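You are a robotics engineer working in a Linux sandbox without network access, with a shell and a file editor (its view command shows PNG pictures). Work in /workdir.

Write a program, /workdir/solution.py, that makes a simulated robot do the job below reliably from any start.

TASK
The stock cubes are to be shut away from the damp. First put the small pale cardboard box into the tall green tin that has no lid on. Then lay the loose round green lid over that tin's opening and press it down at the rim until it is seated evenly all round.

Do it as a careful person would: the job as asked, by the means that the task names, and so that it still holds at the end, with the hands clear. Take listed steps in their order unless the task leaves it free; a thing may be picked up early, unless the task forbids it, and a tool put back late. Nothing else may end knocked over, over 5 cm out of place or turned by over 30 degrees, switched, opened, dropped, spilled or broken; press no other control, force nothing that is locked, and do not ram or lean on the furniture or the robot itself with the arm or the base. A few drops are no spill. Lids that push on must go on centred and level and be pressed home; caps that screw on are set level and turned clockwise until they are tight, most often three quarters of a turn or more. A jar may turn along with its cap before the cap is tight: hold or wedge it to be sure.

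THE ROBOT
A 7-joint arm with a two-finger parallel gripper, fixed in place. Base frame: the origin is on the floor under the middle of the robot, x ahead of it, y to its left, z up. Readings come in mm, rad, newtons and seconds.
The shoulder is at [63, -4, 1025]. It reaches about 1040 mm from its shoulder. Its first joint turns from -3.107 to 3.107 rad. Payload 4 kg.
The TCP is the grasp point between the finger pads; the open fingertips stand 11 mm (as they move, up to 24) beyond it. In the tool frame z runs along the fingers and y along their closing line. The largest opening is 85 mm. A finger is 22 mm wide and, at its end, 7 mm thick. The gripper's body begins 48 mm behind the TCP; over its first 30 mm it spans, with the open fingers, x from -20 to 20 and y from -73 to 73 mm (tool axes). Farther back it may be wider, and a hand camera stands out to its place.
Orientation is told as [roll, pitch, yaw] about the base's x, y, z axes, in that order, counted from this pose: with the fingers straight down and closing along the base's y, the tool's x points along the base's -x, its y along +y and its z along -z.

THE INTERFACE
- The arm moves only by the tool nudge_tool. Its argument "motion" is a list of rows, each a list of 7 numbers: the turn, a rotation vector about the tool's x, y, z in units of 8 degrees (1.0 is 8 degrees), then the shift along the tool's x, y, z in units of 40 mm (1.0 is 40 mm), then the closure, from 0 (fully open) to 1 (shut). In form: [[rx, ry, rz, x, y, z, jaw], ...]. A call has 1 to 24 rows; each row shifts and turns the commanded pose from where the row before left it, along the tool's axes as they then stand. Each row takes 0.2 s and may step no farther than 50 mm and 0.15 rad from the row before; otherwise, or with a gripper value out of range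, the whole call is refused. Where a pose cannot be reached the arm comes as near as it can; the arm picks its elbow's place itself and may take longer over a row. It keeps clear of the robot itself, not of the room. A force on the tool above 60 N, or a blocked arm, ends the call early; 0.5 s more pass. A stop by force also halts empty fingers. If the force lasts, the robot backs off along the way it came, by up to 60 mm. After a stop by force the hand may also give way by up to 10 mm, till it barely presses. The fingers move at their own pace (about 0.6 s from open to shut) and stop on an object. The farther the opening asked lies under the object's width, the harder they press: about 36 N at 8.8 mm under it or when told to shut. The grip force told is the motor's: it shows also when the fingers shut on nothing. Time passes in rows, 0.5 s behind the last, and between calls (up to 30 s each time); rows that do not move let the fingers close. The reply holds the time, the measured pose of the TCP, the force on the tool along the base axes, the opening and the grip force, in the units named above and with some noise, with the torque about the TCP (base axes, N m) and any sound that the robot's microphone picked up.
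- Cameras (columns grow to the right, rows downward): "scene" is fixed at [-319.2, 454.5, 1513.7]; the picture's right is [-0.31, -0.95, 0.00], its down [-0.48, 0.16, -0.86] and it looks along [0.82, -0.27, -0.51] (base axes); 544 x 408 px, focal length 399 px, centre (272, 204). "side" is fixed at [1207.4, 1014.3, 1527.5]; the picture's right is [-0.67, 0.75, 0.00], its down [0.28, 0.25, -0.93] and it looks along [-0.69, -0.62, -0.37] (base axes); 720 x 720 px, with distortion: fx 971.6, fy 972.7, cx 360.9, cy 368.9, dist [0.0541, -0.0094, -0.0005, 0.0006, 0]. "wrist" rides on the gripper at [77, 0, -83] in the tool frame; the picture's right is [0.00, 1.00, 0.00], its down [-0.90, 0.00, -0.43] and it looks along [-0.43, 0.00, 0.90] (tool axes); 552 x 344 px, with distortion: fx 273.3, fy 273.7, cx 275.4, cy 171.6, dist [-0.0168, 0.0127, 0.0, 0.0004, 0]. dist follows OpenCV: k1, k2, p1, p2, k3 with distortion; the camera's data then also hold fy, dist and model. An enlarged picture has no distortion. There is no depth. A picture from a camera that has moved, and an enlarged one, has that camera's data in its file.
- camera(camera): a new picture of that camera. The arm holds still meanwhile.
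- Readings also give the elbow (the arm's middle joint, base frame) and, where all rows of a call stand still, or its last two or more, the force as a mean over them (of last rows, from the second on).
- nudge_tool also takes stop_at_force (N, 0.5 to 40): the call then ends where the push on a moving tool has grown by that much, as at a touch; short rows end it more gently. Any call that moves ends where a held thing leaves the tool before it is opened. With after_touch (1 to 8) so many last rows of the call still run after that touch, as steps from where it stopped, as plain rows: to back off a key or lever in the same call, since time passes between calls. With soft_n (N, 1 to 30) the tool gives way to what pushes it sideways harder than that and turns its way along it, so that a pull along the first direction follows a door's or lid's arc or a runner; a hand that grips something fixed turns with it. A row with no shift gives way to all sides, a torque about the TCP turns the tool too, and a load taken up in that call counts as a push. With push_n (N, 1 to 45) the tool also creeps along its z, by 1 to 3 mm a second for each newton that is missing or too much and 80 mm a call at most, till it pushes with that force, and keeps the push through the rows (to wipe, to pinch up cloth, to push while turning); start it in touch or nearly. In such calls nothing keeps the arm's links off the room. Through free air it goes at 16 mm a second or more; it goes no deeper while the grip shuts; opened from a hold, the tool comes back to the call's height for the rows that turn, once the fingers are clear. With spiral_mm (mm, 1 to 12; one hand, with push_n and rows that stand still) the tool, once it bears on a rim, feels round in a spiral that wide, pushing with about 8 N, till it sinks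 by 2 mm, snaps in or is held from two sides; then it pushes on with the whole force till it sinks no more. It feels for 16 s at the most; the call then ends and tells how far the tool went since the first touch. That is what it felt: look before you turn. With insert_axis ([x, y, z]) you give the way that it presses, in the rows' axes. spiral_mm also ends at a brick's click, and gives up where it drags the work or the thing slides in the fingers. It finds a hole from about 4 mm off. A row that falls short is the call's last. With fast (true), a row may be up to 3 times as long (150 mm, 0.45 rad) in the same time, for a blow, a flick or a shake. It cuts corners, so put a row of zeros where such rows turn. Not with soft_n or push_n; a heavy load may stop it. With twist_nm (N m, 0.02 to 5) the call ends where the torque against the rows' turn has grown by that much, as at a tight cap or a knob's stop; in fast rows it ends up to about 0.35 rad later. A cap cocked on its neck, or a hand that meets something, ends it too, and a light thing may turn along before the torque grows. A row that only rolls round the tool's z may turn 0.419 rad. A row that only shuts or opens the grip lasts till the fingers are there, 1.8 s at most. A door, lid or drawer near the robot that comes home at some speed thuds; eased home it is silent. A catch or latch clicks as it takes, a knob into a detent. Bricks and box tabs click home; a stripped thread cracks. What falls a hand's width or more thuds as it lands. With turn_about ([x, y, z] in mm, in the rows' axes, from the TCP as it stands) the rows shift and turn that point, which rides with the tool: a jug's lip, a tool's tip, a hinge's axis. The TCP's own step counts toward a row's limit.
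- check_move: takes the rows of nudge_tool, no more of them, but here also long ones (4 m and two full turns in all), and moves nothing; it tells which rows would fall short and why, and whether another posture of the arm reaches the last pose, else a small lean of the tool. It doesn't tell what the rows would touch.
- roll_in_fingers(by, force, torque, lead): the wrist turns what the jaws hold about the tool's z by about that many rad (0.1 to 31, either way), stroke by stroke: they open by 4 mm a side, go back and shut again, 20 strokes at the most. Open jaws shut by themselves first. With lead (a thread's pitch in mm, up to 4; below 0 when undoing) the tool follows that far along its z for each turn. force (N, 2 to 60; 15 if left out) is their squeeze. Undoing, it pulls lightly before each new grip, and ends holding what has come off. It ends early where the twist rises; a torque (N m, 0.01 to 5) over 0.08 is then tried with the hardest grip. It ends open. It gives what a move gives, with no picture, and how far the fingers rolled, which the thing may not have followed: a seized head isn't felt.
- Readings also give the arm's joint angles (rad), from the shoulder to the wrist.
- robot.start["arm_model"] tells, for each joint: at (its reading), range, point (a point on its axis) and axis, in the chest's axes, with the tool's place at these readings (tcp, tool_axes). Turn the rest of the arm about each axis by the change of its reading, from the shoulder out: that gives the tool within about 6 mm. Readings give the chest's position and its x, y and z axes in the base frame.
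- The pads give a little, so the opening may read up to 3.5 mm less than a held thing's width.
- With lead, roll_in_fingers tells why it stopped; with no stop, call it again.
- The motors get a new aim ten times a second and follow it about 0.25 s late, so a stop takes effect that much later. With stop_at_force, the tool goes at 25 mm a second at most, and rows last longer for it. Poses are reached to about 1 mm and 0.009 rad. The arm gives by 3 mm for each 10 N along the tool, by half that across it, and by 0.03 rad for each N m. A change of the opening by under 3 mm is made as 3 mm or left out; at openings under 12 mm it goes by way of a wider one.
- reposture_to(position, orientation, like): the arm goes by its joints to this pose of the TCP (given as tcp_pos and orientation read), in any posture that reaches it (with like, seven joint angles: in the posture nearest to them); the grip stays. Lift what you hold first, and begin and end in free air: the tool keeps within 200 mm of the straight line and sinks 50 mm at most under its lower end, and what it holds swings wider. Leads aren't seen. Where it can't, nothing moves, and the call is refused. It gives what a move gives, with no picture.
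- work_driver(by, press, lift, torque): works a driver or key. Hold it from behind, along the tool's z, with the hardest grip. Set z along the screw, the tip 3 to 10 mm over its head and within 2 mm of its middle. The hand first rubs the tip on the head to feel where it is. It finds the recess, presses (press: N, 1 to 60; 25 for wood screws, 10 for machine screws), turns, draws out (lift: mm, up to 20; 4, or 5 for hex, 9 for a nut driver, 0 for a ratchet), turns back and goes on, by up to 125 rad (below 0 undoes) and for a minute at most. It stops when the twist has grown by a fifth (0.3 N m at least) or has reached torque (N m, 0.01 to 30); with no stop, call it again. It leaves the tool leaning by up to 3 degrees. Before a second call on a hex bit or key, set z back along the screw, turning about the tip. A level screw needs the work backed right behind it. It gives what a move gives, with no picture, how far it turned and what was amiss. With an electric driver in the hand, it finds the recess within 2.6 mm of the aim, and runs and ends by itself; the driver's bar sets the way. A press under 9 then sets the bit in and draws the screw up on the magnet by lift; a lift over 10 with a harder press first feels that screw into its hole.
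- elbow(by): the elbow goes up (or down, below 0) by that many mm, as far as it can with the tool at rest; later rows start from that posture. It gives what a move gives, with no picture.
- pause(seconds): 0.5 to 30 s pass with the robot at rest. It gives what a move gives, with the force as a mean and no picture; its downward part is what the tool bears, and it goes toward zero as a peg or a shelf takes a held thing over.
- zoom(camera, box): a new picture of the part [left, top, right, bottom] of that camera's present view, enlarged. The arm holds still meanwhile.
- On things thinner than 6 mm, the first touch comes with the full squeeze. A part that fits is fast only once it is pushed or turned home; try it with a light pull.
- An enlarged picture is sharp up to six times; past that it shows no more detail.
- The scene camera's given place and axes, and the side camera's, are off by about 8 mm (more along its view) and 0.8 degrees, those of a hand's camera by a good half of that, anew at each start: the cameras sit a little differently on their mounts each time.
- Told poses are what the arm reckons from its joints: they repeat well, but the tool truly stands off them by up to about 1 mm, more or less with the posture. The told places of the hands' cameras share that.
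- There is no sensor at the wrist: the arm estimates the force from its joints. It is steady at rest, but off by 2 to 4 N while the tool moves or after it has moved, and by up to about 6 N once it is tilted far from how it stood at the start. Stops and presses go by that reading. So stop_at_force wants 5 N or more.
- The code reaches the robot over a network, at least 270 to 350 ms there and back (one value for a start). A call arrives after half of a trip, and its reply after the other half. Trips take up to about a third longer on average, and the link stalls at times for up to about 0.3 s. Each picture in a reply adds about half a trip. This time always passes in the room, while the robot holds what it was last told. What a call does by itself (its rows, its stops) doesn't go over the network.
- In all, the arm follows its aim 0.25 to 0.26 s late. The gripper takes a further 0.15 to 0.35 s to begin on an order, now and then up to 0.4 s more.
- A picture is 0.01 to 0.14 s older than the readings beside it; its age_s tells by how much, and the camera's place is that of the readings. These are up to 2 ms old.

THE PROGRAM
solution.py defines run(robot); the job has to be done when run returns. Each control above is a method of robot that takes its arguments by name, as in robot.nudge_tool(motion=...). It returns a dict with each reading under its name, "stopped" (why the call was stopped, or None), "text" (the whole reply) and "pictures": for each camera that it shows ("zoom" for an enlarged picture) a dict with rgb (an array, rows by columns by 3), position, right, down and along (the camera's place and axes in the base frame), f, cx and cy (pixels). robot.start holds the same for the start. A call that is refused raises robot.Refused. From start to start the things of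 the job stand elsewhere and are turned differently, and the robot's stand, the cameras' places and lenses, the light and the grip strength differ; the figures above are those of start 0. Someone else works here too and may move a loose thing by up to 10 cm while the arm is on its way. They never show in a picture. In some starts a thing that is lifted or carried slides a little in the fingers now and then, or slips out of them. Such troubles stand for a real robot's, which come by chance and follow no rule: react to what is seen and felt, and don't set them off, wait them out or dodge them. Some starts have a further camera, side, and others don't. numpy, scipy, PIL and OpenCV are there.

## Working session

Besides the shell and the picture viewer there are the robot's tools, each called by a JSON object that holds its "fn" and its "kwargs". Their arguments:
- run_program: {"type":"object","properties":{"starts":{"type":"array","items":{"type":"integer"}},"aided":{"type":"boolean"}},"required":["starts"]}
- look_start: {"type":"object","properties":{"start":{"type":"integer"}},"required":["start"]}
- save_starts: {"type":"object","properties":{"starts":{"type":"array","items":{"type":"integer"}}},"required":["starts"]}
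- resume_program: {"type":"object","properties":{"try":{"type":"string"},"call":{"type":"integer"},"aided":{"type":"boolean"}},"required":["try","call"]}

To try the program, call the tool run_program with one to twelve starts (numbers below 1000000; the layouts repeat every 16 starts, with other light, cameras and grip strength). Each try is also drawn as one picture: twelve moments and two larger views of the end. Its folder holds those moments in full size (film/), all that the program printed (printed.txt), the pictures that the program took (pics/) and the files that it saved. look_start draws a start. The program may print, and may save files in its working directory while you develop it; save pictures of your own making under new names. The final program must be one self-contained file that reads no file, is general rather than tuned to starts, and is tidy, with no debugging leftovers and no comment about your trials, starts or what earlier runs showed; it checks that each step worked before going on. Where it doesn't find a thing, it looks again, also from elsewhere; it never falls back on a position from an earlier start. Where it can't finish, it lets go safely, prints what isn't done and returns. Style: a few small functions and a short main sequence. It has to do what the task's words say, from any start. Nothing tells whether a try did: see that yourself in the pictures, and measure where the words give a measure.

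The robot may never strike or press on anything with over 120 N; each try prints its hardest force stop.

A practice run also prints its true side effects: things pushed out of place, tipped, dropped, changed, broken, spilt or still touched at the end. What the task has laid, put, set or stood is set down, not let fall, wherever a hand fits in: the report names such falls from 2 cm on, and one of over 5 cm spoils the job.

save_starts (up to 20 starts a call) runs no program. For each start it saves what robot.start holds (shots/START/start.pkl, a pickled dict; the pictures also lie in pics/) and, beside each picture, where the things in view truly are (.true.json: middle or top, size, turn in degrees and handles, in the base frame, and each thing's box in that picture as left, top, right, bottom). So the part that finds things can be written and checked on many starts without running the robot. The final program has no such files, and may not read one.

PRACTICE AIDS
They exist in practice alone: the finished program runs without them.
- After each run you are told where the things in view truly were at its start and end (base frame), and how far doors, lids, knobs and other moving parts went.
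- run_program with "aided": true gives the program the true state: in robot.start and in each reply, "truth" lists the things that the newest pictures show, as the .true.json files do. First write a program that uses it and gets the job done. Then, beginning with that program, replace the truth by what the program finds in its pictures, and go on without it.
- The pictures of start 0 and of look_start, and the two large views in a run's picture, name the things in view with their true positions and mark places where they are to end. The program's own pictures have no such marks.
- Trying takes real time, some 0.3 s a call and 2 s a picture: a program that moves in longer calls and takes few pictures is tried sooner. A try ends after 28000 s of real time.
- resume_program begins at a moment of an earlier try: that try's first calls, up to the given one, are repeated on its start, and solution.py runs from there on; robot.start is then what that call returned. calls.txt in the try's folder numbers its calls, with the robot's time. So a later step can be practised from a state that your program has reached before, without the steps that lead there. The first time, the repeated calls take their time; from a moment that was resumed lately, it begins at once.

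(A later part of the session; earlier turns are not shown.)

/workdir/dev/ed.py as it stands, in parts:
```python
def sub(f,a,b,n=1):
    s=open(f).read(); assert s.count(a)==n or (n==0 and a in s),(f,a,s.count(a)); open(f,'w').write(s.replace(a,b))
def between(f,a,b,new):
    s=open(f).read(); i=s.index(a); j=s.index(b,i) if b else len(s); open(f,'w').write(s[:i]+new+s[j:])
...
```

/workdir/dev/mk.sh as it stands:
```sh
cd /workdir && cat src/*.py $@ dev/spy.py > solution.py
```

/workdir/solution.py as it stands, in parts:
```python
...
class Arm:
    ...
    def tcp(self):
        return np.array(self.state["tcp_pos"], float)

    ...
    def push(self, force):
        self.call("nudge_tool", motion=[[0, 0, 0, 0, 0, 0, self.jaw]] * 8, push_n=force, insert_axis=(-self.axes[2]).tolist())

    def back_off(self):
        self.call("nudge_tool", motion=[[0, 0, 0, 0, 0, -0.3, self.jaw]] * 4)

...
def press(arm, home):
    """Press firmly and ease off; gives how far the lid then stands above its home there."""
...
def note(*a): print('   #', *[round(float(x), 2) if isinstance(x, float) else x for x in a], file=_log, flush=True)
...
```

```bash
cd /workdir && cat src/20_seeing.py
```

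```text
# ---------------------------------------------------------------- seeing

def camera_axes(picture):
    return np.array([picture["right"], picture["down"], picture["along"]], float)


def remounted(picture, mount):
    """The picture with its camera shifted and turned by the measured error of its mount."""
    axes = camera_axes(picture).T
    right, down, along = (axes @ turn(mount[3:])).T
    return dict(picture, position=picture["position"] + axes @ mount[:3], right=right, down=down, along=along)


def sample(picture, image, points):
    """The image's values where the points show in it; NaN for those out of view."""
    local = (points - picture["position"]) @ camera_axes(picture).T
    x, y = np.moveaxis(np.clip(local[..., :2] / np.maximum(local[..., 2:], 1e-6), -1.5, 1.5), -1, 0)
    k1, k2, p1, p2, k3 = picture.get("dist", np.zeros(5))
    r2 = x * x + y * y
    scale = 1 + k1 * r2 + k2 * r2 ** 2 + k3 * r2 ** 3
    column = picture["cx"] + picture["f"] * (x * scale + 2 * p1 * x * y + p2 * (r2 + 2 * x * x))
    row = picture["cy"] + picture.get("fy", picture["f"]) * (y * scale + 2 * p2 * x * y + p1 * (r2 + 2 * y * y))
    return ndimage.map_coordinates(image, [row, column], order=1, cval=np.nan)


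def channels(picture):
    return np.moveaxis(cv2.GaussianBlur(picture["rgb"].astype(np.float32) / 100, (0, 0), 0.7), -1, 0)


def paint(picture):
    """High on lit green paint, low in the dark of the tin and on all that is not green."""
    red, green, blue = channels(picture)
    return green - (red + blue) / 2


def greenness(picture):
    red, green, _ = channels(picture)
    return np.log((green + 0.2) / (red + 0.2))


def paleness(picture):
    red, green, blue = colours = channels(picture)
    return (2 * np.minimum(red, green) + blue) / 3 / np.percentile(colours.max(0), 95)


def spokes(count, normal=UP):
    first = np.cross([0.0, 1.0, 0.0], normal)
    first /= np.linalg.norm(first)
    angles = np.linspace(0, 2 * np.pi, count, endpoint=False)[:, None]
    return np.cos(angles) * first + np.sin(angles) * np.cross(normal, first)


def ring(high, low):
    """A pattern, that is pairs of points, the first brighter than the second: here at two radii."""
    return np.stack([high * spokes(36), low * spokes(36)], 1)


def rectangle(length, width, yaw, margins):
    """The pattern of a rectangle that is brighter than what lies those margins outside it."""
    pairs = []
    for side, (half, span) in enumerate([(length / 2, width), (width / 2, length)] * 2):
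        outward, along = heading(yaw + side * np.pi / 2), heading(yaw + (side + 1) * np.pi / 2)
        for share, margin in product(np.linspace(-0.35, 0.35, min(5, int(span / 12))), margins):
            edge = half * outward + share * span * along
            pairs.append([edge - margins[0] * outward, edge + margin * outward])
    return np.array(pairs)


def level_grid(middle, cells, cell):
    steps = np.arange(-cells, cells + 1) * cell
    return middle + np.stack(np.meshgrid(steps, steps, [0.0], indexing="ij"), -1)[:, :, 0]


def best_match(picture, image, patterns, near, reach, cell):
    """Slide level patterns about a place: the score, middle and index of the one that fits best."""
    size, rim = int(reach / cell), int(np.abs(patterns).max() / cell) + 1
    grid = level_grid(near, size + rim, cell)
    windows = np.lib.stride_tricks.sliding_window_view(sample(picture, image, grid), (2 * size + 1,) * 2)
    matches = []
    for index, pattern in enumerate(patterns):
        i, j, _ = (rim + np.rint(pattern / cell).astype(int)).T
        falls = np.nan_to_num(windows[i[0], j[0]] - windows[i[1], j[1]])
        scores = falls.mean(0) - falls.std(0) / 2
        i, j = np.unravel_index(scores.argmax(), scores.shape)
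        matches.append((float(scores[i, j]), grid[rim + i, rim + j], index))
    return max(matches, key=lambda match: match[0])


def circle_edges(picture, image, centre, low, high, normal=UP):
    """Sight lines, in the camera's axes, to the first clear rise of the image from one radius to the other."""
    directions, radii = spokes(120, normal), np.linspace(low, high, int(5 * abs(high - low)))
    profiles = sample(picture, image, centre + directions[:, None] * radii[:, None])
    rises = np.nan_to_num(ndimage.gaussian_filter1d(profiles, 2, order=1))
    peaks = (rises == ndimage.maximum_filter1d(rises, 7)) & (rises > 0.25 * np.percentile(rises.max(1), 85))
    points = (centre + directions * radii[peaks.argmax(1), None])[peaks.any(1)]
    return (points - picture["position"]) @ camera_axes(picture).T


def distances(picture, sights, centre, normal=UP):
    """How far from the centre the sight lines cross its plane."""
    rays = sights @ camera_axes(picture)
    offset = picture["position"] - centre
    return np.linalg.norm(offset - rays * (offset @ normal / (rays @ normal))[:, None], axis=1)


def robust_fit(misses, guess, pull=0.0):
    """The values that best explain the misses, outliers aside, pulled toward zero by those weights; and what stays."""
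    def terms(x):
        miss = misses(x)
        return np.r_[np.sign(miss) * np.sqrt(np.log1p((2 * miss) ** 2)), x * pull]

    x = optimize.least_squares(terms, guess, x_scale="jac").x
    return x, np.abs(misses(x))


def hole_edges(picture, top):
    return circle_edges(picture, paint(picture), top - NECK_DEPTH * UP, HOLE_RADIUS - 10, HOLE_RADIUS + 10)


def hole_misses(picture, sights, xy):
    """The dark of the opening is bounded by the neck's upper or lower edge, whichever hides more."""
    upper, lower = (distances(picture, sights, at_height(xy, z)) for z in (TIN_TOP, TIN_TOP - NECK_DEPTH))
    return np.maximum(upper, lower) - HOLE_RADIUS


def guess_tin(picture, near, reach):
    return best_match(picture, -paint(picture), [ring(HOLE_RADIUS - 12, HOLE_RADIUS + 12)], near, reach, 5)[:2]


def spot_outline(picture, near, reach):
    """The tin, by the square outline of its top."""
    yaws = np.radians(np.arange(0, 90, 2))
    squares = [rectangle(2 * TIN_HALF, 2 * TIN_HALF, yaw, [6]) for yaw in yaws]
    score, top, index = best_match(picture, paint(picture), squares, near, reach, 2)
    note("outline", score, top - near)
    return Thing(top, yaws[index])


def spot_tin(picture, near):
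    """The open tin, by the edge of its opening."""
    for reach in (30, 300):
        score, top = guess_tin(picture, near, reach)
        sights = hole_edges(picture, top)
        note("tin", score, top)
        if score > 0.03 and len(sights) >= 45:
            xy, misses = robust_fit(partial(hole_misses, picture, sights), top[:2])
            note("tin fit", xy, np.sum(misses < 5), len(misses))
            if np.sum(misses < 5) >= max(45, 0.6 * len(sights)):
                top = at_height(xy, TIN_TOP)
                return Thing(top, spot_outline(picture, top, 4).yaw)
    return None


def spot_box(picture, near):
    """The box standing or lying at the height of that place."""
    def match(size, yaws, near, reach, cell, margins):
        patterns = [rectangle(*size[:2], yaw, margins) for yaw in yaws]
        score, top, index = best_match(picture, paleness(picture), patterns, near, reach, cell)
        return score, Thing(top, yaws[index], size)

    level = TIN_TOP if near[2] >= TIN_TOP else TABLE
    reach = (picture["position"][2] - level) / 2.2
    score, box = max((match(size, np.radians(np.arange(0, 180, 12)), at_height(near, level + size[2]), reach, 4, [7, 20])
                      for size in BOX_SIZES), key=lambda found: found[0])
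    note("box", score, box)
    if score < 0.36:
        return None
    return match(box.size, box.yaw + np.radians(np.arange(-12, 13, 2)), box.top, 12, 1, [3, 6])[1]


def shows_box(picture, tin):
    """Whether a patch of other colour shows on the tin's plain floor."""
    floor = sample(picture, greenness(picture), level_grid(at_height(tin.top, TABLE + 40), 30, 2))
    patches = ndimage.gaussian_filter(floor, 1.5) - ndimage.median_filter(floor, 25)
    note("inside", np.percentile(np.abs(patches), 99))
    return np.percentile(np.abs(patches), 99) > 0.035


def spot_lid(picture, near):
    """The lid lying on the table."""
    image = greenness(picture)
    score, top, _ = best_match(picture, image, [ring(LID_RADIUS - 5, LID_RADIUS + 5)],
                               at_height(near, TABLE + LID_HEIGHT), 300, 3)
    note("lid", score, top)
    if score < 0.08:
        return None
    sights = circle_edges(picture, image, top, LID_RADIUS + 7, LID_RADIUS - 7)
    xy, misses = robust_fit(lambda xy: distances(picture, sights, at_height(xy, top[2])) - LID_RADIUS, top[:2])
    note("lid fit", xy, np.sum(misses < 1.5), len(misses))
    return Thing(at_height(xy, top[2]))


def spot_laid_lid(picture, near):
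    """The lid lying on the tin, by the thin dark groove inside its rim."""
    green = channels(picture)[1] + 0.1
    score, top, _ = best_match(picture, np.log(ndimage.grey_closing(green, size=11) / green),
                               [ring(GROOVE_RADIUS, GROOVE_RADIUS - 10)], at_height(near, TIN_TOP), 120, 1.5)
    note("laid lid", score, 0, top - near)
    return Thing(top + (LID_HEIGHT - 2) * UP) if score > 0.08 else None


def held_pose(x):
    """The middle and axes of a lid that has swung, rolled, drooped and slid (along y, z) by x in the pinch."""
    axes = Rotation.from_euler("zyx", x[..., :3]).as_matrix()
    return [0.0, -5.0, PINCH_DEPTH] + x[..., 2:] * [0, 1, 1] + LID_RADIUS * axes[..., 1], axes


def spot_held_lid(picture, tcp, axes):
    """The middle and the downward axis, in the tool frame, of the lid pinched by its rim."""
    def misses(x):
        middle, lid = held_pose(x)
        return 2 * (distances(picture, sights, middle, lid[:, 2]) - LID_RADIUS + 1)

    right, down, along = camera_axes(picture) @ axes
    picture = dict(picture, position=(picture["position"] - tcp) @ axes, right=right, down=down, along=along)
    image = paint(picture)
    guesses = np.array(list(product(np.arange(-0.24, 0.25, 0.03), np.arange(-0.12, 0.13, 0.04),
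                                    np.arange(-0.1, 0.6, 0.03), [0], [0])))
    middles, lids = held_pose(guesses)
    circles = spokes(48) @ lids.transpose(0, 2, 1)
    rim, *outside = (sample(picture, image, middles[:, None] + (LID_RADIUS + step) * circles) for step in (-4, 2, 5, 8))
    x = guesses[np.clip(np.nan_to_num(rim - np.fmax.reduce(outside)), -0.3, 0.3).sum(1).argmax()]
    for span in (7, 4):
        middle, lid = held_pose(x)
        sights = circle_edges(picture, image, middle, LID_RADIUS + span, LID_RADIUS - span, lid[:, 2])
        x, left = robust_fit(misses, x, [0, 140, 0, 1.4, 1.4])
    note("held", np.degrees(x[[2, 1, 0]]).round(1), x[3:].round(1), np.sum(left < 1), len(sights))
    if np.sum(left < 1) < max(15, 0.4 * len(sights)):
        raise Trouble("the lid does not show clearly in the hand")
    middle, lid = held_pose(x)
    return middle, lid[:, 2]
```

```bash
cd /workdir && cat src/30_job.py; cat dev/rep.py; cat dev/spy.py; cat dev/ed.py; cat dev/res.py
```

```text
# ---------------------------------------------------------------- finding

def tin_places(arm, near):
    yield near
    yield guess_tin(arm.look("scene"), near, 400)[1]
    for swing in (0.0, 0.5, -0.5, 1.0, -1.0, 1.5, -1.5):
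        yield at_height(SHOULDER + 480 * heading(bearing(near) + swing), TIN_TOP)


def locate(arm, tin, yaw):
    """Measure the open tin anew from right above. Looks where it last stood, then all round."""
    for place in tin_places(arm, tin.top):
        with suppress(OutOfReach):
            for _ in range(3):
                arm.aim(place, 125, bearing(place) + yaw)
                seen = spot_tin(arm.look(), place)
                if seen is None:
                    break
                if apart(seen.top, place) < 25:
                    tin.top, tin.yaw = seen.top, seen.yaw
                    return
                place = seen.top
    raise Exhausted("the open tin is nowhere to be seen")


def calibrate(arm, tin):
    """Measure how the hand camera sits on its mount, from four views of the tin's opening."""
    views = []
    for yaw, distance in ((-1.0, 160), (-2.4, 105), (-3.9, 160), (-5.2, 105)):
        arm.aim(tin.top + 30 * heading(bearing(tin.top) + yaw - np.pi / 2), distance, bearing(tin.top) + yaw)
        picture = arm.look()
        views.append((picture, hole_edges(picture, guess_tin(picture, tin.top, 150)[1])))

    def misses(x):
        return np.concatenate([hole_misses(remounted(picture, x[2:] * MOUNT_SPREAD), sights, x[:2])
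                               for picture, sights in views])

    x, left = robust_fit(misses, np.r_[tin.top[:2], np.zeros(6)], [0, 0] + [2.5] * 6)
    note("cal", x.round(2), np.mean(left < 1))
    if np.mean(left < 1) < 0.7:
        raise Trouble("the hand camera's views of the tin do not agree")
    tin.top, arm.mount = at_height(x, TIN_TOP), x[2:] * MOUNT_SPREAD


def survey(arm, tin):
    guesses = [guess_tin(picture, at_height(SHOULDER, TIN_TOP), 800) for picture in arm.robot.start["pictures"].values()]
    tin.top = max(guesses, key=lambda guess: guess[0])[1]
    arm.unwind(at_height(SHOULDER + 420 * heading(bearing(tin.top)), CRUISE + 60), bearing(tin.top) - 1.0)
    locate(arm, tin, -1.0)
    calibrate(arm, tin)


def look_down(arm, tin, distance, yaw):
    arm.grip(FULL_GAP)
    arm.aim(tin.top, distance, bearing(tin.top) + yaw)
    return arm.look()


def search(arm, spot, tin, side):
    """Look down all round the tin, from the given side on, and at its top, until the thing shows."""
    around = [at_height(tin.top + radius * heading(bearing(tin.top) + side * angle), TABLE)
              for radius, angle in SEARCH_PLACES]
    for place in around + [tin.top]:
        with suppress(OutOfReach):
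            arm.aim(place, CRUISE + 52 - place[2], bearing(tin.top, place))
            thing = spot(arm.look(), place)
            if thing is not None:
                return thing
    return None


def rated(grasps, tin):
    """The grasps that the arm can make, each with a rating for its ease and its room to the tin."""
    for point, axes, awkward in grasps:
        with suppress(OutOfReach):
            axes = leaned(point, axes)
            room = clearance(point, axes, tin)
            if room > 4 and abs(last_joint(point, yaw_of(axes))) < 2.8:
                yield Grasp(point, axes, min(room, 30) + min(room, 60) / 20 - awkward - 40 * abs(axes[2, 1]))


def hover(arm, grasps, tin):
    """Hold the hand over the best of the grasps, and give that one."""
    best = max(rated(grasps, tin), key=lambda grasp: grasp.rating, default=None)
    if best is None:
        raise Trouble("the hand cannot get at it")
    note("grasp", clearance(best.point, best.axes, tin), best.rating, best.point, tilt_of(best.axes[:, 2]))
    arm.travel(best.point + 90 * UP, best.axes)
    return best


def close_in(arm, thing, spot, grasps, tin):
    """Hover over a thing until a last look confirms its place; gives the thing and the grasp."""
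    for _ in range(4):
        best = hover(arm, grasps(thing), tin)
        before, thing = thing, spot(arm.look(), thing.top)
        if thing is None:
            break
        alike = [grasp for grasp in rated(grasps(thing), tin)
                 if apart(grasp.point, best.point) < 15 and np.trace(grasp.axes.T @ best.axes) > 2.85]
        if alike and thing.size == before.size:
            return thing, max(alike, key=lambda grasp: np.trace(grasp.axes.T @ best.axes))
    raise Trouble("it is no longer where it was seen")


# ---------------------------------------------------------------- the box

def box_grasps(box):
    """Grips across the box from above, upright or leaning."""
    point = box.top - min(15, box.size[2] - 22) * UP
    for flip, pitch, roll in product((0, np.pi), (0, 0.25, -0.25, 0.5, -0.5), (0, 0.2, -0.2, 0.4, -0.4)):
        tilt = pitch * heading(box.yaw + np.pi / 2) + roll * heading(box.yaw)
        yield point, tool_axes(box.yaw + flip, tilt), 20 * abs(pitch) + 10 * abs(roll)


def take_box(arm, box, tin):
    box, (point, axes, _) = close_in(arm, box, spot_box, box_grasps, tin)
    width = box.size[1]
    arm.grip(width + 32)
    arm.move(point + 45 * UP, axes)
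    if arm.touch(point, 4):
        arm.move(arm.tcp + 6 * UP)
    if arm.tcp[2] > point[2] + 20:
        raise Trouble("the fingers met something on the way down to the box")
    arm.take(width - 7, width - 4, width + 10)
    arm.rise()


def put_in(arm, tin):
    """Lower the box as deep as the hand fits through the neck and let go; tells if it was heard to land."""
    locate(arm, tin, 2.0)
    axes = tool_axes(bearing(tin.top) + 2.0)
    arm.move(at_height(tin.top, CRUISE), axes)
    arm.move(tin.top + 80 * UP, axes)
    if arm.touch(tin.top - 70 * UP, 5) and arm.tcp[2] > TIN_TOP:
        raise Trouble("the box met the tin on the way in")
    arm.sounds = ""
    arm.release()
    arm.rise()
    return "thud" in arm.sounds


def stow_box(arm, tin):
    arm.grip(FULL_GAP)
    box, landed = search(arm, spot_box, tin, -1), False
    if box is not None:
        take_box(arm, box, tin)
        landed = put_in(arm, tin)
    if not (shows_box(look_down(arm, tin, 100, 2.0), tin) or landed):
        raise Exhausted("the box is nowhere to be seen")


# ---------------------------------------------------------------- the lid

def lid_grasps(toward, lid):
    """Pinches of the rim, with the lid lying along the tool's y, best in that direction from the fingers."""
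    for swing in np.arange(-2.8, 3.0, 0.4):
        inward = toward + swing
        yield lid.top - RIM_RADIUS * heading(inward) + PINCH_DEPTH * UP, tool_axes(inward - np.pi / 2), 5 * abs(swing)


def take_lid(arm, lid, tin):
    """Pinch the rim on the side away from the tin's middle, and lift the lid clear."""
    toward = bearing(tin.top, lid.top)
    if lid.top[2] > TIN_TOP:
        point, axes, _ = hover(arm, lid_grasps(toward, lid), tin)
    else:
        _, (point, axes, _) = close_in(arm, lid, spot_lid, partial(lid_grasps, toward), tin)
    arm.grip(28)
    arm.move(point + 20 * UP, axes)
    if arm.touch(point) and arm.tcp[2] > point[2] + 2:
        raise Trouble("the fingers did not come down astride the lid's rim")
    arm.take(0, 5, 13)
    arm.move(arm.tcp + 25 * UP)
    arm.move(at_height(arm.tcp - 25 * heading(toward), CRUISE))


def put_on(arm, tin):
    """Bring the held lid level over the opening and set it down there."""
    arm.move(at_height(tin.top - LID_RADIUS * arm.axes[:, 1], CRUISE), tool_axes(yaw_of(arm.axes)))
    locate(arm, tin, -np.pi / 2)
    middle, normal = spot_held_lid(arm.look(), arm.tcp, arm.axes)
    axes = tool_axes(bearing(tin.top) - np.pi / 2)
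    axes = turn(-tilt_of(axes @ normal)) @ axes
    point = tin.top - axes @ middle + OFFSET()
    arm.move(point + 40 * UP, axes)
    arm.move(point + 18 * UP, axes)
    touched = arm.touch(point - 2 * UP)
    note("laid", touched, arm.tcp - point)
    arm.release()
    arm.move(arm.tcp + 30 * UP)


def lid_on(arm, tin):
    """The lid, if it lies on the tin; also notes where the tin stands, if it has moved."""
    picture = look_down(arm, tin, 170, -np.pi / 2)
    outline = spot_outline(picture, tin.top, 110)
    if apart(outline.top, tin.top) > 5:
        tin.top, tin.yaw = outline.top, outline.yaw
    return spot_laid_lid(picture, tin.top)


def poise(arm, place, tin):
    """Hold the shut fingertips over a place, lying along the tin's neck; gives the TCP that puts them there."""
    yaw = min(bearing(place, tin.top) + np.array([-0.5, 0.5]) * np.pi, key=lambda yaw: abs(last_joint(place, yaw)))
    axes = leaned(place + 22 * UP, tool_axes(yaw), (0.0, 0.0, FINGERTIP))
    tcp = place - FINGERTIP * axes[:, 2]
    arm.move(at_height(arm.tcp, max(arm.tcp[2], tcp[2] + 25)))
    arm.move(tcp + 25 * UP, axes)
    arm.move(tcp + 16 * UP, axes)
    return tcp


def feel_top(arm, tin):
    """Touch the tin's top at its four corners; gives the true place on it for a radius and a direction."""
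    corners, heights = tin.yaw + (np.arange(4) + 0.5) * np.pi / 2, []
    for corner in corners:
        if not arm.touch(poise(arm, tin.top + CORNER_RADIUS * heading(corner), tin) - 12 * UP):
            raise Trouble("the fingertips did not find the tin's top where it was seen")
        arm.push(6)
        heights.append(arm.tip_height)
    note("plate", np.array(heights) - TIN_TOP)

    def on_top(radius, direction):
        slope = np.cos(direction - corners) @ heights / (2 * CORNER_RADIUS)
        return at_height(tin.top + radius * heading(direction), np.mean(heights) + radius * slope)

    return on_top


def rest_on(arm, home, tin):
    """Rest the fingertips lightly on the lid; gives how far it stands above its home there."""
    arm.follow([(poise(arm, home, tin) - 3.5 * UP, arm.axes)], 2)
    note("ease", arm.tip_height - home[2], arm.tcp[:2], arm.state["force"])
    if arm.tip_height < home[2] - 2.3:
        raise Trouble("the lid gives way under the fingertips")
    return arm.tip_height - home[2]


def press(arm, home):
    """Press firmly and ease off; gives how far the lid then stands above its home there."""
    for force in (20, 45, 5):
        arm.push(force)
        note("force", arm.state["force"]) if force == 45 else None
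    proud = arm.tip_height - home[2]
    arm.back_off()
    note("pressed", 0, proud)
    return proud


def seat_lid(arm, lid, tin):
    """Press the lid in just inside its rim, then down all round the rim; False if it rides on the neck."""
    arm.grip(0)
    on_top, overhanging = feel_top(arm, tin), bearing(lid.top, tin.top)
    floor = on_top(PRESS_RADIUS, overhanging) + HOME_FLOOR * UP
    if rest_on(arm, floor, tin) > 3:
        arm.back_off()
        return False
    press(arm, floor)
    prouds = []
    for direction in overhanging + np.array([2, 3, 0, 1]) * np.pi / 2:
        rim = on_top(RIM_RADIUS, direction) + HOME_RIM * UP
        rest_on(arm, rim, tin)
        prouds.append(press(arm, rim))
    if max(prouds) > 1.2:
        raise Exhausted("the lid's rim does not lie at its full depth all round")
    arm.rise()
    look_down(arm, tin, 170, -np.pi / 2)
    return True


def shut_tin(arm, tin):
    """Lay the lid on, anew if it misses the neck, and seat it."""
    for _ in range(5):
        lid = lid_on(arm, tin)
        if lid is not None and apart(lid.top, tin.top) < 6 and seat_lid(arm, lid, tin):
            return
        lid = lid or search(arm, spot_lid, tin, 1)
        if lid is None:
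            raise Exhausted("the lid is nowhere to be seen")
        take_lid(arm, lid, tin)
        put_on(arm, tin)
    raise Exhausted("the lid would not come to lie in the tin's neck")


# ---------------------------------------------------------------- the job

def let_go(arm):
    """Set any load down where it was taken, and lift the hand clear."""
    with suppress(Trouble):
        if arm.load:
            point, axes, _ = arm.load
            arm.travel(point + 50 * UP, axes)
            arm.touch(point, 3)
    with suppress(Trouble):
        arm.release()
        arm.rise()


def persist(step, arm, tin):
    """Begin a step anew after each trouble, until it has worked or patience is at an end."""
    patience = 12
    while True:
        try:
            return step(arm, tin)
        except Trouble as trouble:
            note("TROUBLE", trouble)
            let_go(arm)
            patience -= 4 if isinstance(trouble, Exhausted) else 1
            if patience <= 0:
                raise


def run(robot):
    steps = {"find the tin": survey, "put the box into the tin": stow_box, "seat the lid on the tin": shut_tin}
    arm, tin = Arm(robot), Thing(None)
    for index, step in enumerate(steps.values()):
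        try:
            persist(step, arm, tin)
        except Trouble as trouble:
            print(f"Not done: {', '.join(list(steps)[index:])} ({trouble}).")
            return
    print("The box is in the tin, and the lid is seated all round.")
import sys,glob,re
for d in sorted(glob.glob(f'runs/{sys.argv[1]}_start*'),key=lambda x:int(x.split('start')[1])):
    if len(sys.argv)>2 and d.split('start')[1] not in sys.argv[2:]: continue
    L=open(d+'/log.txt').read().split('\n'); out=[]; lid=None
    for l in L:
        m=re.search(r"\('lid', (\[.*?\]), [-\d.]+, (\d+)\)",l)
        if m: lid=(m.group(1).replace('.0','').replace(',',''),m.group(2))
        if 'heard' in l and not l.startswith('   #'): out.append('{%s@%s}'%(re.search(r'heard: ([^\']*)',l).group(1),l.split()[0]))
        if not l.startswith('   #'): continue
        w=l[5:]; v=w.replace('[',' ').replace(']',' ').replace(',',' ').split()
        if w.startswith('cal'): out.append('cal '+v[-1])
        elif w.startswith(('tin fit','lid fit')): out.append('('+'/'.join(v[-2:])+')')
        elif w.startswith(('tin','lid ','box')): out.append(v[0][0]+v[1])
        elif w.startswith('outline'):
            if max(abs(float(v[2])),abs(float(v[3])))>4: out.append('OUTLINE '+w[8:])
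        elif w.startswith('grasp'): out.append('room%d'%float(v[1]))
        elif w.startswith('laid lid'): out.append("on %.2f(%.0f,%.0f)"%(float(v[2]),float(v[4]),float(v[5]))+(" T%s"%lid[0] if lid and float(v[2])>.08 else ""))
        elif w.startswith("ease"): out.append("e%.1f"%float(v[1]))
        elif w.startswith('pressed'): out.append('>%.1f'%float(v[2]))
        elif w.startswith('force'): out.append('F%d'%(float(v[1])**2+float(v[2])**2)**.5)
        elif w.startswith('held'): out.append('held '+' '.join(v[1:8]))
        elif w.startswith('laid'): out.append('laid%s %.1f'%('' if v[1]=='True' else ' NOTOUCH',float(v[4])))
        elif w.startswith('plate'): out.append('plate '+' '.join('%.1f'%float(x) for x in v[1:]))
        else: out.append('| '+w)
    print(d.split('start')[1]+':',re.sub(r' +',' ',' '.join(out)),'END',*(lid or []))


import pickle as _pk
np.set_printoptions(suppress=True, precision=2, linewidth=200)
def _things(l):
    return [(t['name'].split()[-1], t.get('centre'), t.get('yaw'), t.get('tilt')) for t in l.get('truth', []) if t['name'].split()[-1] in ('box', 'tin', 'lid')]
class _Spy:
    def __init__(s, r): s.r = r; s.start = r.start; s.Refused = r.Refused; s.n = 0; s.log = open('log.txt', 'w'); s.dump(r.start); s.last = r.start
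    def dump(s, l):
        if l.get('pictures'): _pk.dump({k: v for k, v in l.items() if k != 'arm_model'}, open('p%03d.pkl' % s.n, 'wb'))
    def __getattr__(s, n):
        def f(**k):
            l = getattr(s.r, n)(**k); s.n += 1
            import sys
            fr = sys._getframe(1); names = []
            while fr and fr.f_code.co_name != '_run': names.append(fr.f_code.co_name); fr = fr.f_back
            extra = [x[:110] for x in l['text'].split('\n') if x.startswith(('heard', 'out of'))]
            where = '/'.join(x for x in names[:0:-1][1:] if x not in ('follow', 'call'))
            if 'tcp_pos' in l:
                s.last = l
                print(s.n, l.get('time'), where, n[:5], {a: (b if a != 'motion' else len(b)) for a, b in k.items()}, l.get('tcp_pos'), l.get('orientation'), 'F', l.get('force'), 'gap', l.get('finger_gap'), l.get('grip_force'), 'J', np.round(l.get('joint angles'), 1).tolist(), (l['stopped'] or '')[:70], extra or '', file=s.log, flush=True)
            else:
                print(s.n, where, n, k, extra or '', _things(l) or '', file=s.log, flush=True)
            s.dump({**{q: s.last.get(q) for q in ('tcp_pos', 'orientation', 'finger_gap')}, **l, 'where': where})
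            return l
        return f
_main = run
def _run(robot):
    global _log
    spy = _Spy(robot); _log = spy.log
    return _main(spy)
def note(*a): print('   #', *[round(float(x), 2) if isinstance(x, float) else x for x in a], file=_log, flush=True)
run = _run
def OFFSET(): return np.zeros(3)
def sub(f,a,b,n=1):
    s=open(f).read(); assert s.count(a)==n or (n==0 and a in s),(f,a,s.count(a)); open(f,'w').write(s.replace(a,b))
def between(f,a,b,new):
    s=open(f).read(); i=s.index(a); j=s.index(b,i) if b else len(s); open(f,'w').write(s[:i]+new+s[j:])
H,M,S,J=[f'src/{n}.py' for n in ('00_head','10_motion','20_seeing','30_job')]
# usage: res.py runs/DIR [offset x y]  -> solution.py resuming with shut_tin
import sys,re,glob
txt=open(sys.argv[1]+'/log.txt').read()
x=[float(v) for v in re.search(r'# cal \[([^\]]*)\]',txt).group(1).split()]
off=[float(v) for v in sys.argv[2:4]] or [0,0]
s=''.join(open(f).read() for f in sorted(glob.glob('src/*.py')))
s+=f'''
def run(robot):
    arm = Arm(robot); x = np.array({x}); arm.mount = x[2:] * MOUNT_SPREAD
    tin = Thing(at_height(x, TIN_TOP))
    tin = Thing(tin.top, spot_outline(look_down(arm, tin, 170, -np.pi / 2), tin.top, 6).yaw)
    persist(shut_tin, arm, tin)
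'''+open('dev/spy.py').read()+f'''
_offs = [np.array({off+[0]})]
def OFFSET(): return _offs.pop() if _offs else np.zeros(3)
'''
open('solution.py','w').write(s)
```

```bash
cd /workdir && python - <<'EOF'
import sys; sys.path.insert(0,'dev')
from ed import *
between(J,'def press(arm, home):','def seat_lid','''def press(arm, home, forces):
    """Press with those forces in turn and ease off; gives how far the lid then stands above its home there."""
    for force in (*forces, 5):
        arm.push(force)
        note("force", arm.state["force"]) if force == forces[-1] else None
    proud = arm.tip_height - home[2]
    arm.back_off()
    note("pressed", 0, proud)
    return proud


''')
sub(J,'    press(arm, floor)\n','    press(arm, floor, (20, 45))\n')
sub(J,'prouds.append(press(arm, rim))','prouds.append(press(arm, rim, (20, 33)))')
sub(J,'arm.tcp[2] > point[2] + 2:','arm.tcp[2] > point[2] + 3:')
EOF
sh dev/mk.sh; python -c "import ast;ast.parse(open('solution.py').read())"
```

```text
(no output)
```

{"fn": "run_program", "kwargs": {"starts": [48,49,50,51,52,53,54,55], "aided": true}}

```text
start 48: the program ran to its end; ended at 320 s after 153 calls; force stops 0; side effects: none; picture: runs/078_start48/film.png
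truly, at the start (base frame, mm): stock cube box middle [550.0, 127.0, 756.0], turned -119.0 degrees; stained cracker tin middle [482.0, 329.0, 895.0], turned -65.0 degrees
truly, at the end (base frame, mm): stock cube box middle [479.0, 329.0, 761.0], turned -27.0 degrees; stained cracker tin middle [482.0, 329.0, 895.0], turned -65.0 degrees; stained tin lid middle [481.0, 328.0, 1068.0], turned -137.0 degrees
truly, parts that move: dial turns from 0 (shut) to 355 (open) degrees: 0 at the start, 0 to 0 on the way, 0 at the end
The box is in the tin, and the lid is seated all round.

start 49: the program ran to its end; ended at 280 s after 131 calls; force stops 0; side effects: none; picture: runs/078_start49/film.png
truly, at the start (base frame, mm): stock cube box middle [660.0, 154.0, 756.0], turned -156.0 degrees; stained cracker tin middle [458.0, 307.0, 894.0], turned -17.0 degrees
truly, at the end (base frame, mm): stock cube box middle [458.0, 305.0, 760.0], turned 151.0 degrees; stained cracker tin middle [458.0, 307.0, 894.0], turned -16.0 degrees; stained tin lid middle [458.0, 307.0, 1066.0], turned -140.0 degrees
truly, parts that move: dial turns from 0 (shut) to 355 (open) degrees: 0 at the start, 0 to 0 on the way, 0 at the end
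The box is in the tin, and the lid is seated all round.

start 50: the program ran to its end; ended at 276 s after 129 calls; force stops 0; side effects: none; picture: runs/078_start50/film.png
truly, at the start (base frame, mm): stock cube box middle [576.0, 213.0, 756.0], turned -34.0 degrees; stained cracker tin middle [453.0, 382.0, 894.0], turned 135.0 degrees
truly, at the end (base frame, mm): stock cube box middle [449.0, 383.0, 760.0], turned -15.0 degrees; stained cracker tin middle [453.0, 382.0, 894.0], turned 135.0 degrees; stained tin lid middle [453.0, 382.0, 1066.0], turned -149.0 degrees
truly, parts that move: dial turns from 0 (shut) to 355 (open) degrees: 0 at the start, 0 to 0 on the way, 0 at the end
The box is in the tin, and the lid is seated all round.

start 51: the program ran to its end; ended at 494 s after 234 calls; force stops 0; side effects: none; picture: runs/078_start51/film.png
truly, at the start (base frame, mm): stock cube box middle [598.0, 64.0, 756.0], turned 178.0 degrees; stained cracker tin middle [453.0, 247.0, 894.0], turned 165.0 degrees
truly, at the end (base frame, mm): stock cube box middle [487.0, 235.0, 760.0], turned 149.0 degrees; stained cracker tin middle [463.0, 253.0, 894.0], turned 165.0 degrees; stained tin lid middle [463.0, 253.0, 1066.0], turned -133.0 degrees
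truly, parts that move: dial turns from 0 (shut) to 355 (open) degrees: 0 at the start, 0 to 0 on the way, 0 at the end
The box is in the tin, and the lid is seated all round.

start 52: the program ran to its end; ended at 278 s after 128 calls; force stops 0; side effects: none; picture: runs/078_start52/film.png
truly, at the start (base frame, mm): stock cube box middle [712.0, 149.0, 756.0], turned -12.0 degrees; stained cracker tin middle [480.0, 231.0, 894.0], turned -132.0 degrees
truly, at the end (base frame, mm): stock cube box middle [474.0, 236.0, 760.0], turned -37.0 degrees; stained cracker tin middle [480.0, 231.0, 894.0], turned -132.0 degrees; stained tin lid middle [481.0, 232.0, 1066.0], turned -149.0 degrees
truly, parts that move: dial turns from 0 (shut) to 355 (open) degrees: 0 at the start, 0 to 0 on the way, 0 at the end
The box is in the tin, and the lid is seated all round.

start 53: the program ran to its end; ended at 296 s after 138 calls; force stops 0; side effects: none; picture: runs/078_start53/film.png
truly, at the start (base frame, mm): stock cube box middle [583.0, 63.0, 756.0], turned -57.0 degrees; stained cracker tin middle [467.0, 281.0, 894.0], turned -56.0 degrees
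truly, at the end (base frame, mm): stock cube box middle [474.0, 277.0, 760.0], turned -33.0 degrees; stained cracker tin middle [468.0, 281.0, 894.0], turned -56.0 degrees; stained tin lid middle [468.0, 281.0, 1066.0], turned -156.0 degrees
truly, parts that move: dial turns from 0 (shut) to 355 (open) degrees: 0 at the start, 0 to 0 on the way, 0 at the end
The box is in the tin, and the lid is seated all round.

start 54: the program ran to its end; ended at 321 s after 147 calls; force stops 0; side effects: none; picture: runs/078_start54/film.png
truly, at the start (base frame, mm): stock cube box middle [570.0, 115.0, 756.0], turned 32.0 degrees; stained cracker tin middle [426.0, 328.0, 894.0], turned 153.0 degrees
truly, at the end (base frame, mm): stock cube box middle [426.0, 328.0, 760.0], turned -24.0 degrees; stained cracker tin middle [426.0, 328.0, 894.0], turned 153.0 degrees; stained tin lid middle [426.0, 329.0, 1066.0], turned -123.0 degrees
truly, parts that move: dial turns from 0 (shut) to 355 (open) degrees: 0 at the start, 0 to 0 on the way, 0 at the end
The box is in the tin, and the lid is seated all round.

start 55: the program ran to its end; ended at 275 s after 130 calls; force stops 0; side effects: none; picture: runs/078_start55/film.png
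truly, at the start (base frame, mm): stock cube box middle [683.0, 219.0, 756.0], turned -29.0 degrees; stained cracker tin middle [364.0, 371.0, 894.0], turned -146.0 degrees
truly, at the end (base frame, mm): stock cube box middle [359.0, 374.0, 760.0], turned -12.0 degrees; stained cracker tin middle [364.0, 371.0, 894.0], turned -146.0 degrees; stained tin lid middle [365.0, 372.0, 1066.0], turned -113.0 degrees
truly, parts that move: dial turns from 0 (shut) to 355 (open) degrees: 0 at the start, 0 to 0 on the way, 0 at the end
The box is in the tin, and the lid is seated all round.
```

```bash
cd /workdir && python dev/rep.py 078 | cut -c1-1500
```

```text
48: t0.44 (120/120) cal 0.91 b0.48 room25 b0.63 t0.28 (104/104) {thud@34} | inside 0.10163427 on 0.01(20,64) l0.3 (59/120) room115 l0.37 (112/113) | TROUBLE the load slipped out of the fingers on 0.01(4,-106) l0.32 (77/120) room191 l0.37 (113/114) t0.08 (74/75) held 8.9 -0.5 -1.5 1.5 0.2 56 70 laid 6.6 on 0.24(-2,0) T[480 328 1070] plate 1.5 0.3 0.4 1.5 e1.5 F6 {snap@117} >0.1 e0.2 F6 >0.1 e0.5 F3 >0.4 e0.1 F5 >0.2 e-0.1 F1 >0.2 END [481 328 1068] 1
49: t0.36 (62/82) cal 0.9 b0.7 room31 b0.62 t0.24 (84/88) {thud@31} | inside 0.10673639 on 0.02(2,-10) l0.33 (74/120) room176 l0.31 (98/108) t0.05 (56/56) held 7.6 -0.6 -1. -0.7 -1.1 32 46 laid 6.2 on 0.23(0,0) T[458 307 1068] plate -0.4 -0.3 -0.4 -0.8 e1.6 F7 {snap@95} >0.2 e-0.1 F6 >-0.1 e-0.3 F6 >-0.2 e-0.1 F3 >-0.1 e0.0 F5 >0.0 END [458 307 1066] 0
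50: t0.33 (106/120) cal 0.91 b0.7 room33 b0.61 t0.25 (105/106) {thud@31} | inside 0.096222386 on 0.03(-6,8) l0.31 (99/120) room118 l0.37 (114/115) t0.1 (76/80) held 17.6 0.2 6.1 -1.9 -1.9 79 91 laid 6.9 on 0.31(2,0) T[453 382 1068] plate -0.4 -0.3 -0.1 -0.5 e1.9 F2 {snap@92} >0.1 e-0.1 F2 >-0.1 e0.0 F4 >0.1 e0.2 F0 >0.2 e-0.1 F1 >0.0 END [453 382 1066] 0
51: t0.31 (99/99) cal 0.95 b0.65 room48 b0.67 t0.28 (105/105) {thud@31} | inside 0.069802836 on 0.04(-2,3) l0.35 (119/120) room181 l0.37 (113/114) t0.08 (74/74) held 9.2 -0.1 -2.4 0.1 -1.7 51 65 laid 7.2 on 0.30(3,2) T[455 249 1070] plate -0.5 -0.5 -0.5 -0.7 e4.2 room57 t0.1 (70/70) held 10.9 -1. -3.6 -0.8 -1.6 53 69 laid 6.8 on 0.30(3,2) T[461 248 1070] plate -0.5 -0.5 -0.6 -0.5 e4.3 room57 t0.07 (75/75) held 11. 0.2 3.6 -0.4 -2.2 53 71 laid 7.5 on 0.31(0,0) T[462 253 1068] plate -0.4 -0.4 -0.5 -0.6 e1.3 F2 {snap@197} >0.0 e-0.3 F3 >-0.2 e0.0 F3 >0.0 e-0.1 F2 >-0.1 e-0.3 F1 >-0.3 END [463 253 1066] 0
52: t0.37 (120/120) cal 0.93 b0.56 room24 b0.68 t0.3 (104/105) {thud@31} | inside 0.10445435 on 0.01(-87,-33) l0.35 (113/120) room185 l0.37 (112/113) t0.08 (73/73) held 5.6 0. -1.5 -0.2 -0.1 49 59 laid 5.6 on 0.21(0,-2) T[480 231 1068] plate 0.0 -0.2 0.1 -0.1 e1.0 F5 {snap@92} >-0.0 e-0.0 F4 >0.0 e-0.2 F6 >-0.2 e-0.2 F3 >-0.1 e-0.2 F4 >-0.2 END [481 232 1066] 0
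53: t0.38 (115/120) cal 0.93 b0.67 room69 b0.76 t0.25 (105/106) {thud@34} | inside 0.0736214 on 0.01(10,0) l0.3 (65/120) room181 l0.38 (114/114) t0.09 (69/69) held 13.4 0.2 3.3 0.4 -2.4 58 73 laid 8.2 on 0.23(0,-2) T[468 281 1068] plate -0.2 -0.1 -0.2 -0.2 e1.6 F4 {snap@101} >0.1 e-0.1 F2 >-0.1 e0.0 F5 >-0.0 e-0.0 F2 >0.1 e-0.0 F1 >0.0 END [468 281 1066] 0
54: t0.36 (119/120) cal 0.92 b0.5 room39 b0.39 t0.27 (105/106) {thud@32} | inside 0.06915209 on 0.02(-3,-12) l0.32 (62/120) room139 l0.37 (113/115) | TROUBLE the load slipped out of the fingers on 0.02(-4,-10) l0.3 (65/120) room136 l0.38 (100/114) t0.07 (68/70) held 23. -0.8 -3.5 0.1 -3.5 79 95 laid 9.0 on 0.19(0,0) T[426 328 1068] plate -0.6 -0.4 -0.6 -0.7 e1.5 F4 {snap@111} >0.1 e0.0 F4 >0.0 e0.1 F2 >0.1 e0.1 F0 >0.1 e0.1 F1 >0.1 END [426 329 1066] 0
55: t0.38 (120/120) cal 0.95 b0.67 room103 b0.61 t0.26 (104/105) {thud@31} | inside 0.082462825 on 0.01(12,0) l0.31 (73/120) room71 l0.38 (112/112) t0.05 (66/67) held 10. -1.1 -6.9 0.4 -0.9 39 52 laid 6.7 on 0.27(0,0) T[364 371 1068] plate -0.3 -0.1 0.1 -0.1 e1.6 F5 {snap@93} >-0.2 e-0.2 F4 >-0.2 e-0.3 F4 >-0.3 e-0.2 F3 >-0.3 e-0.1 F3 >-0.1 END [365 372 1066] 0
```

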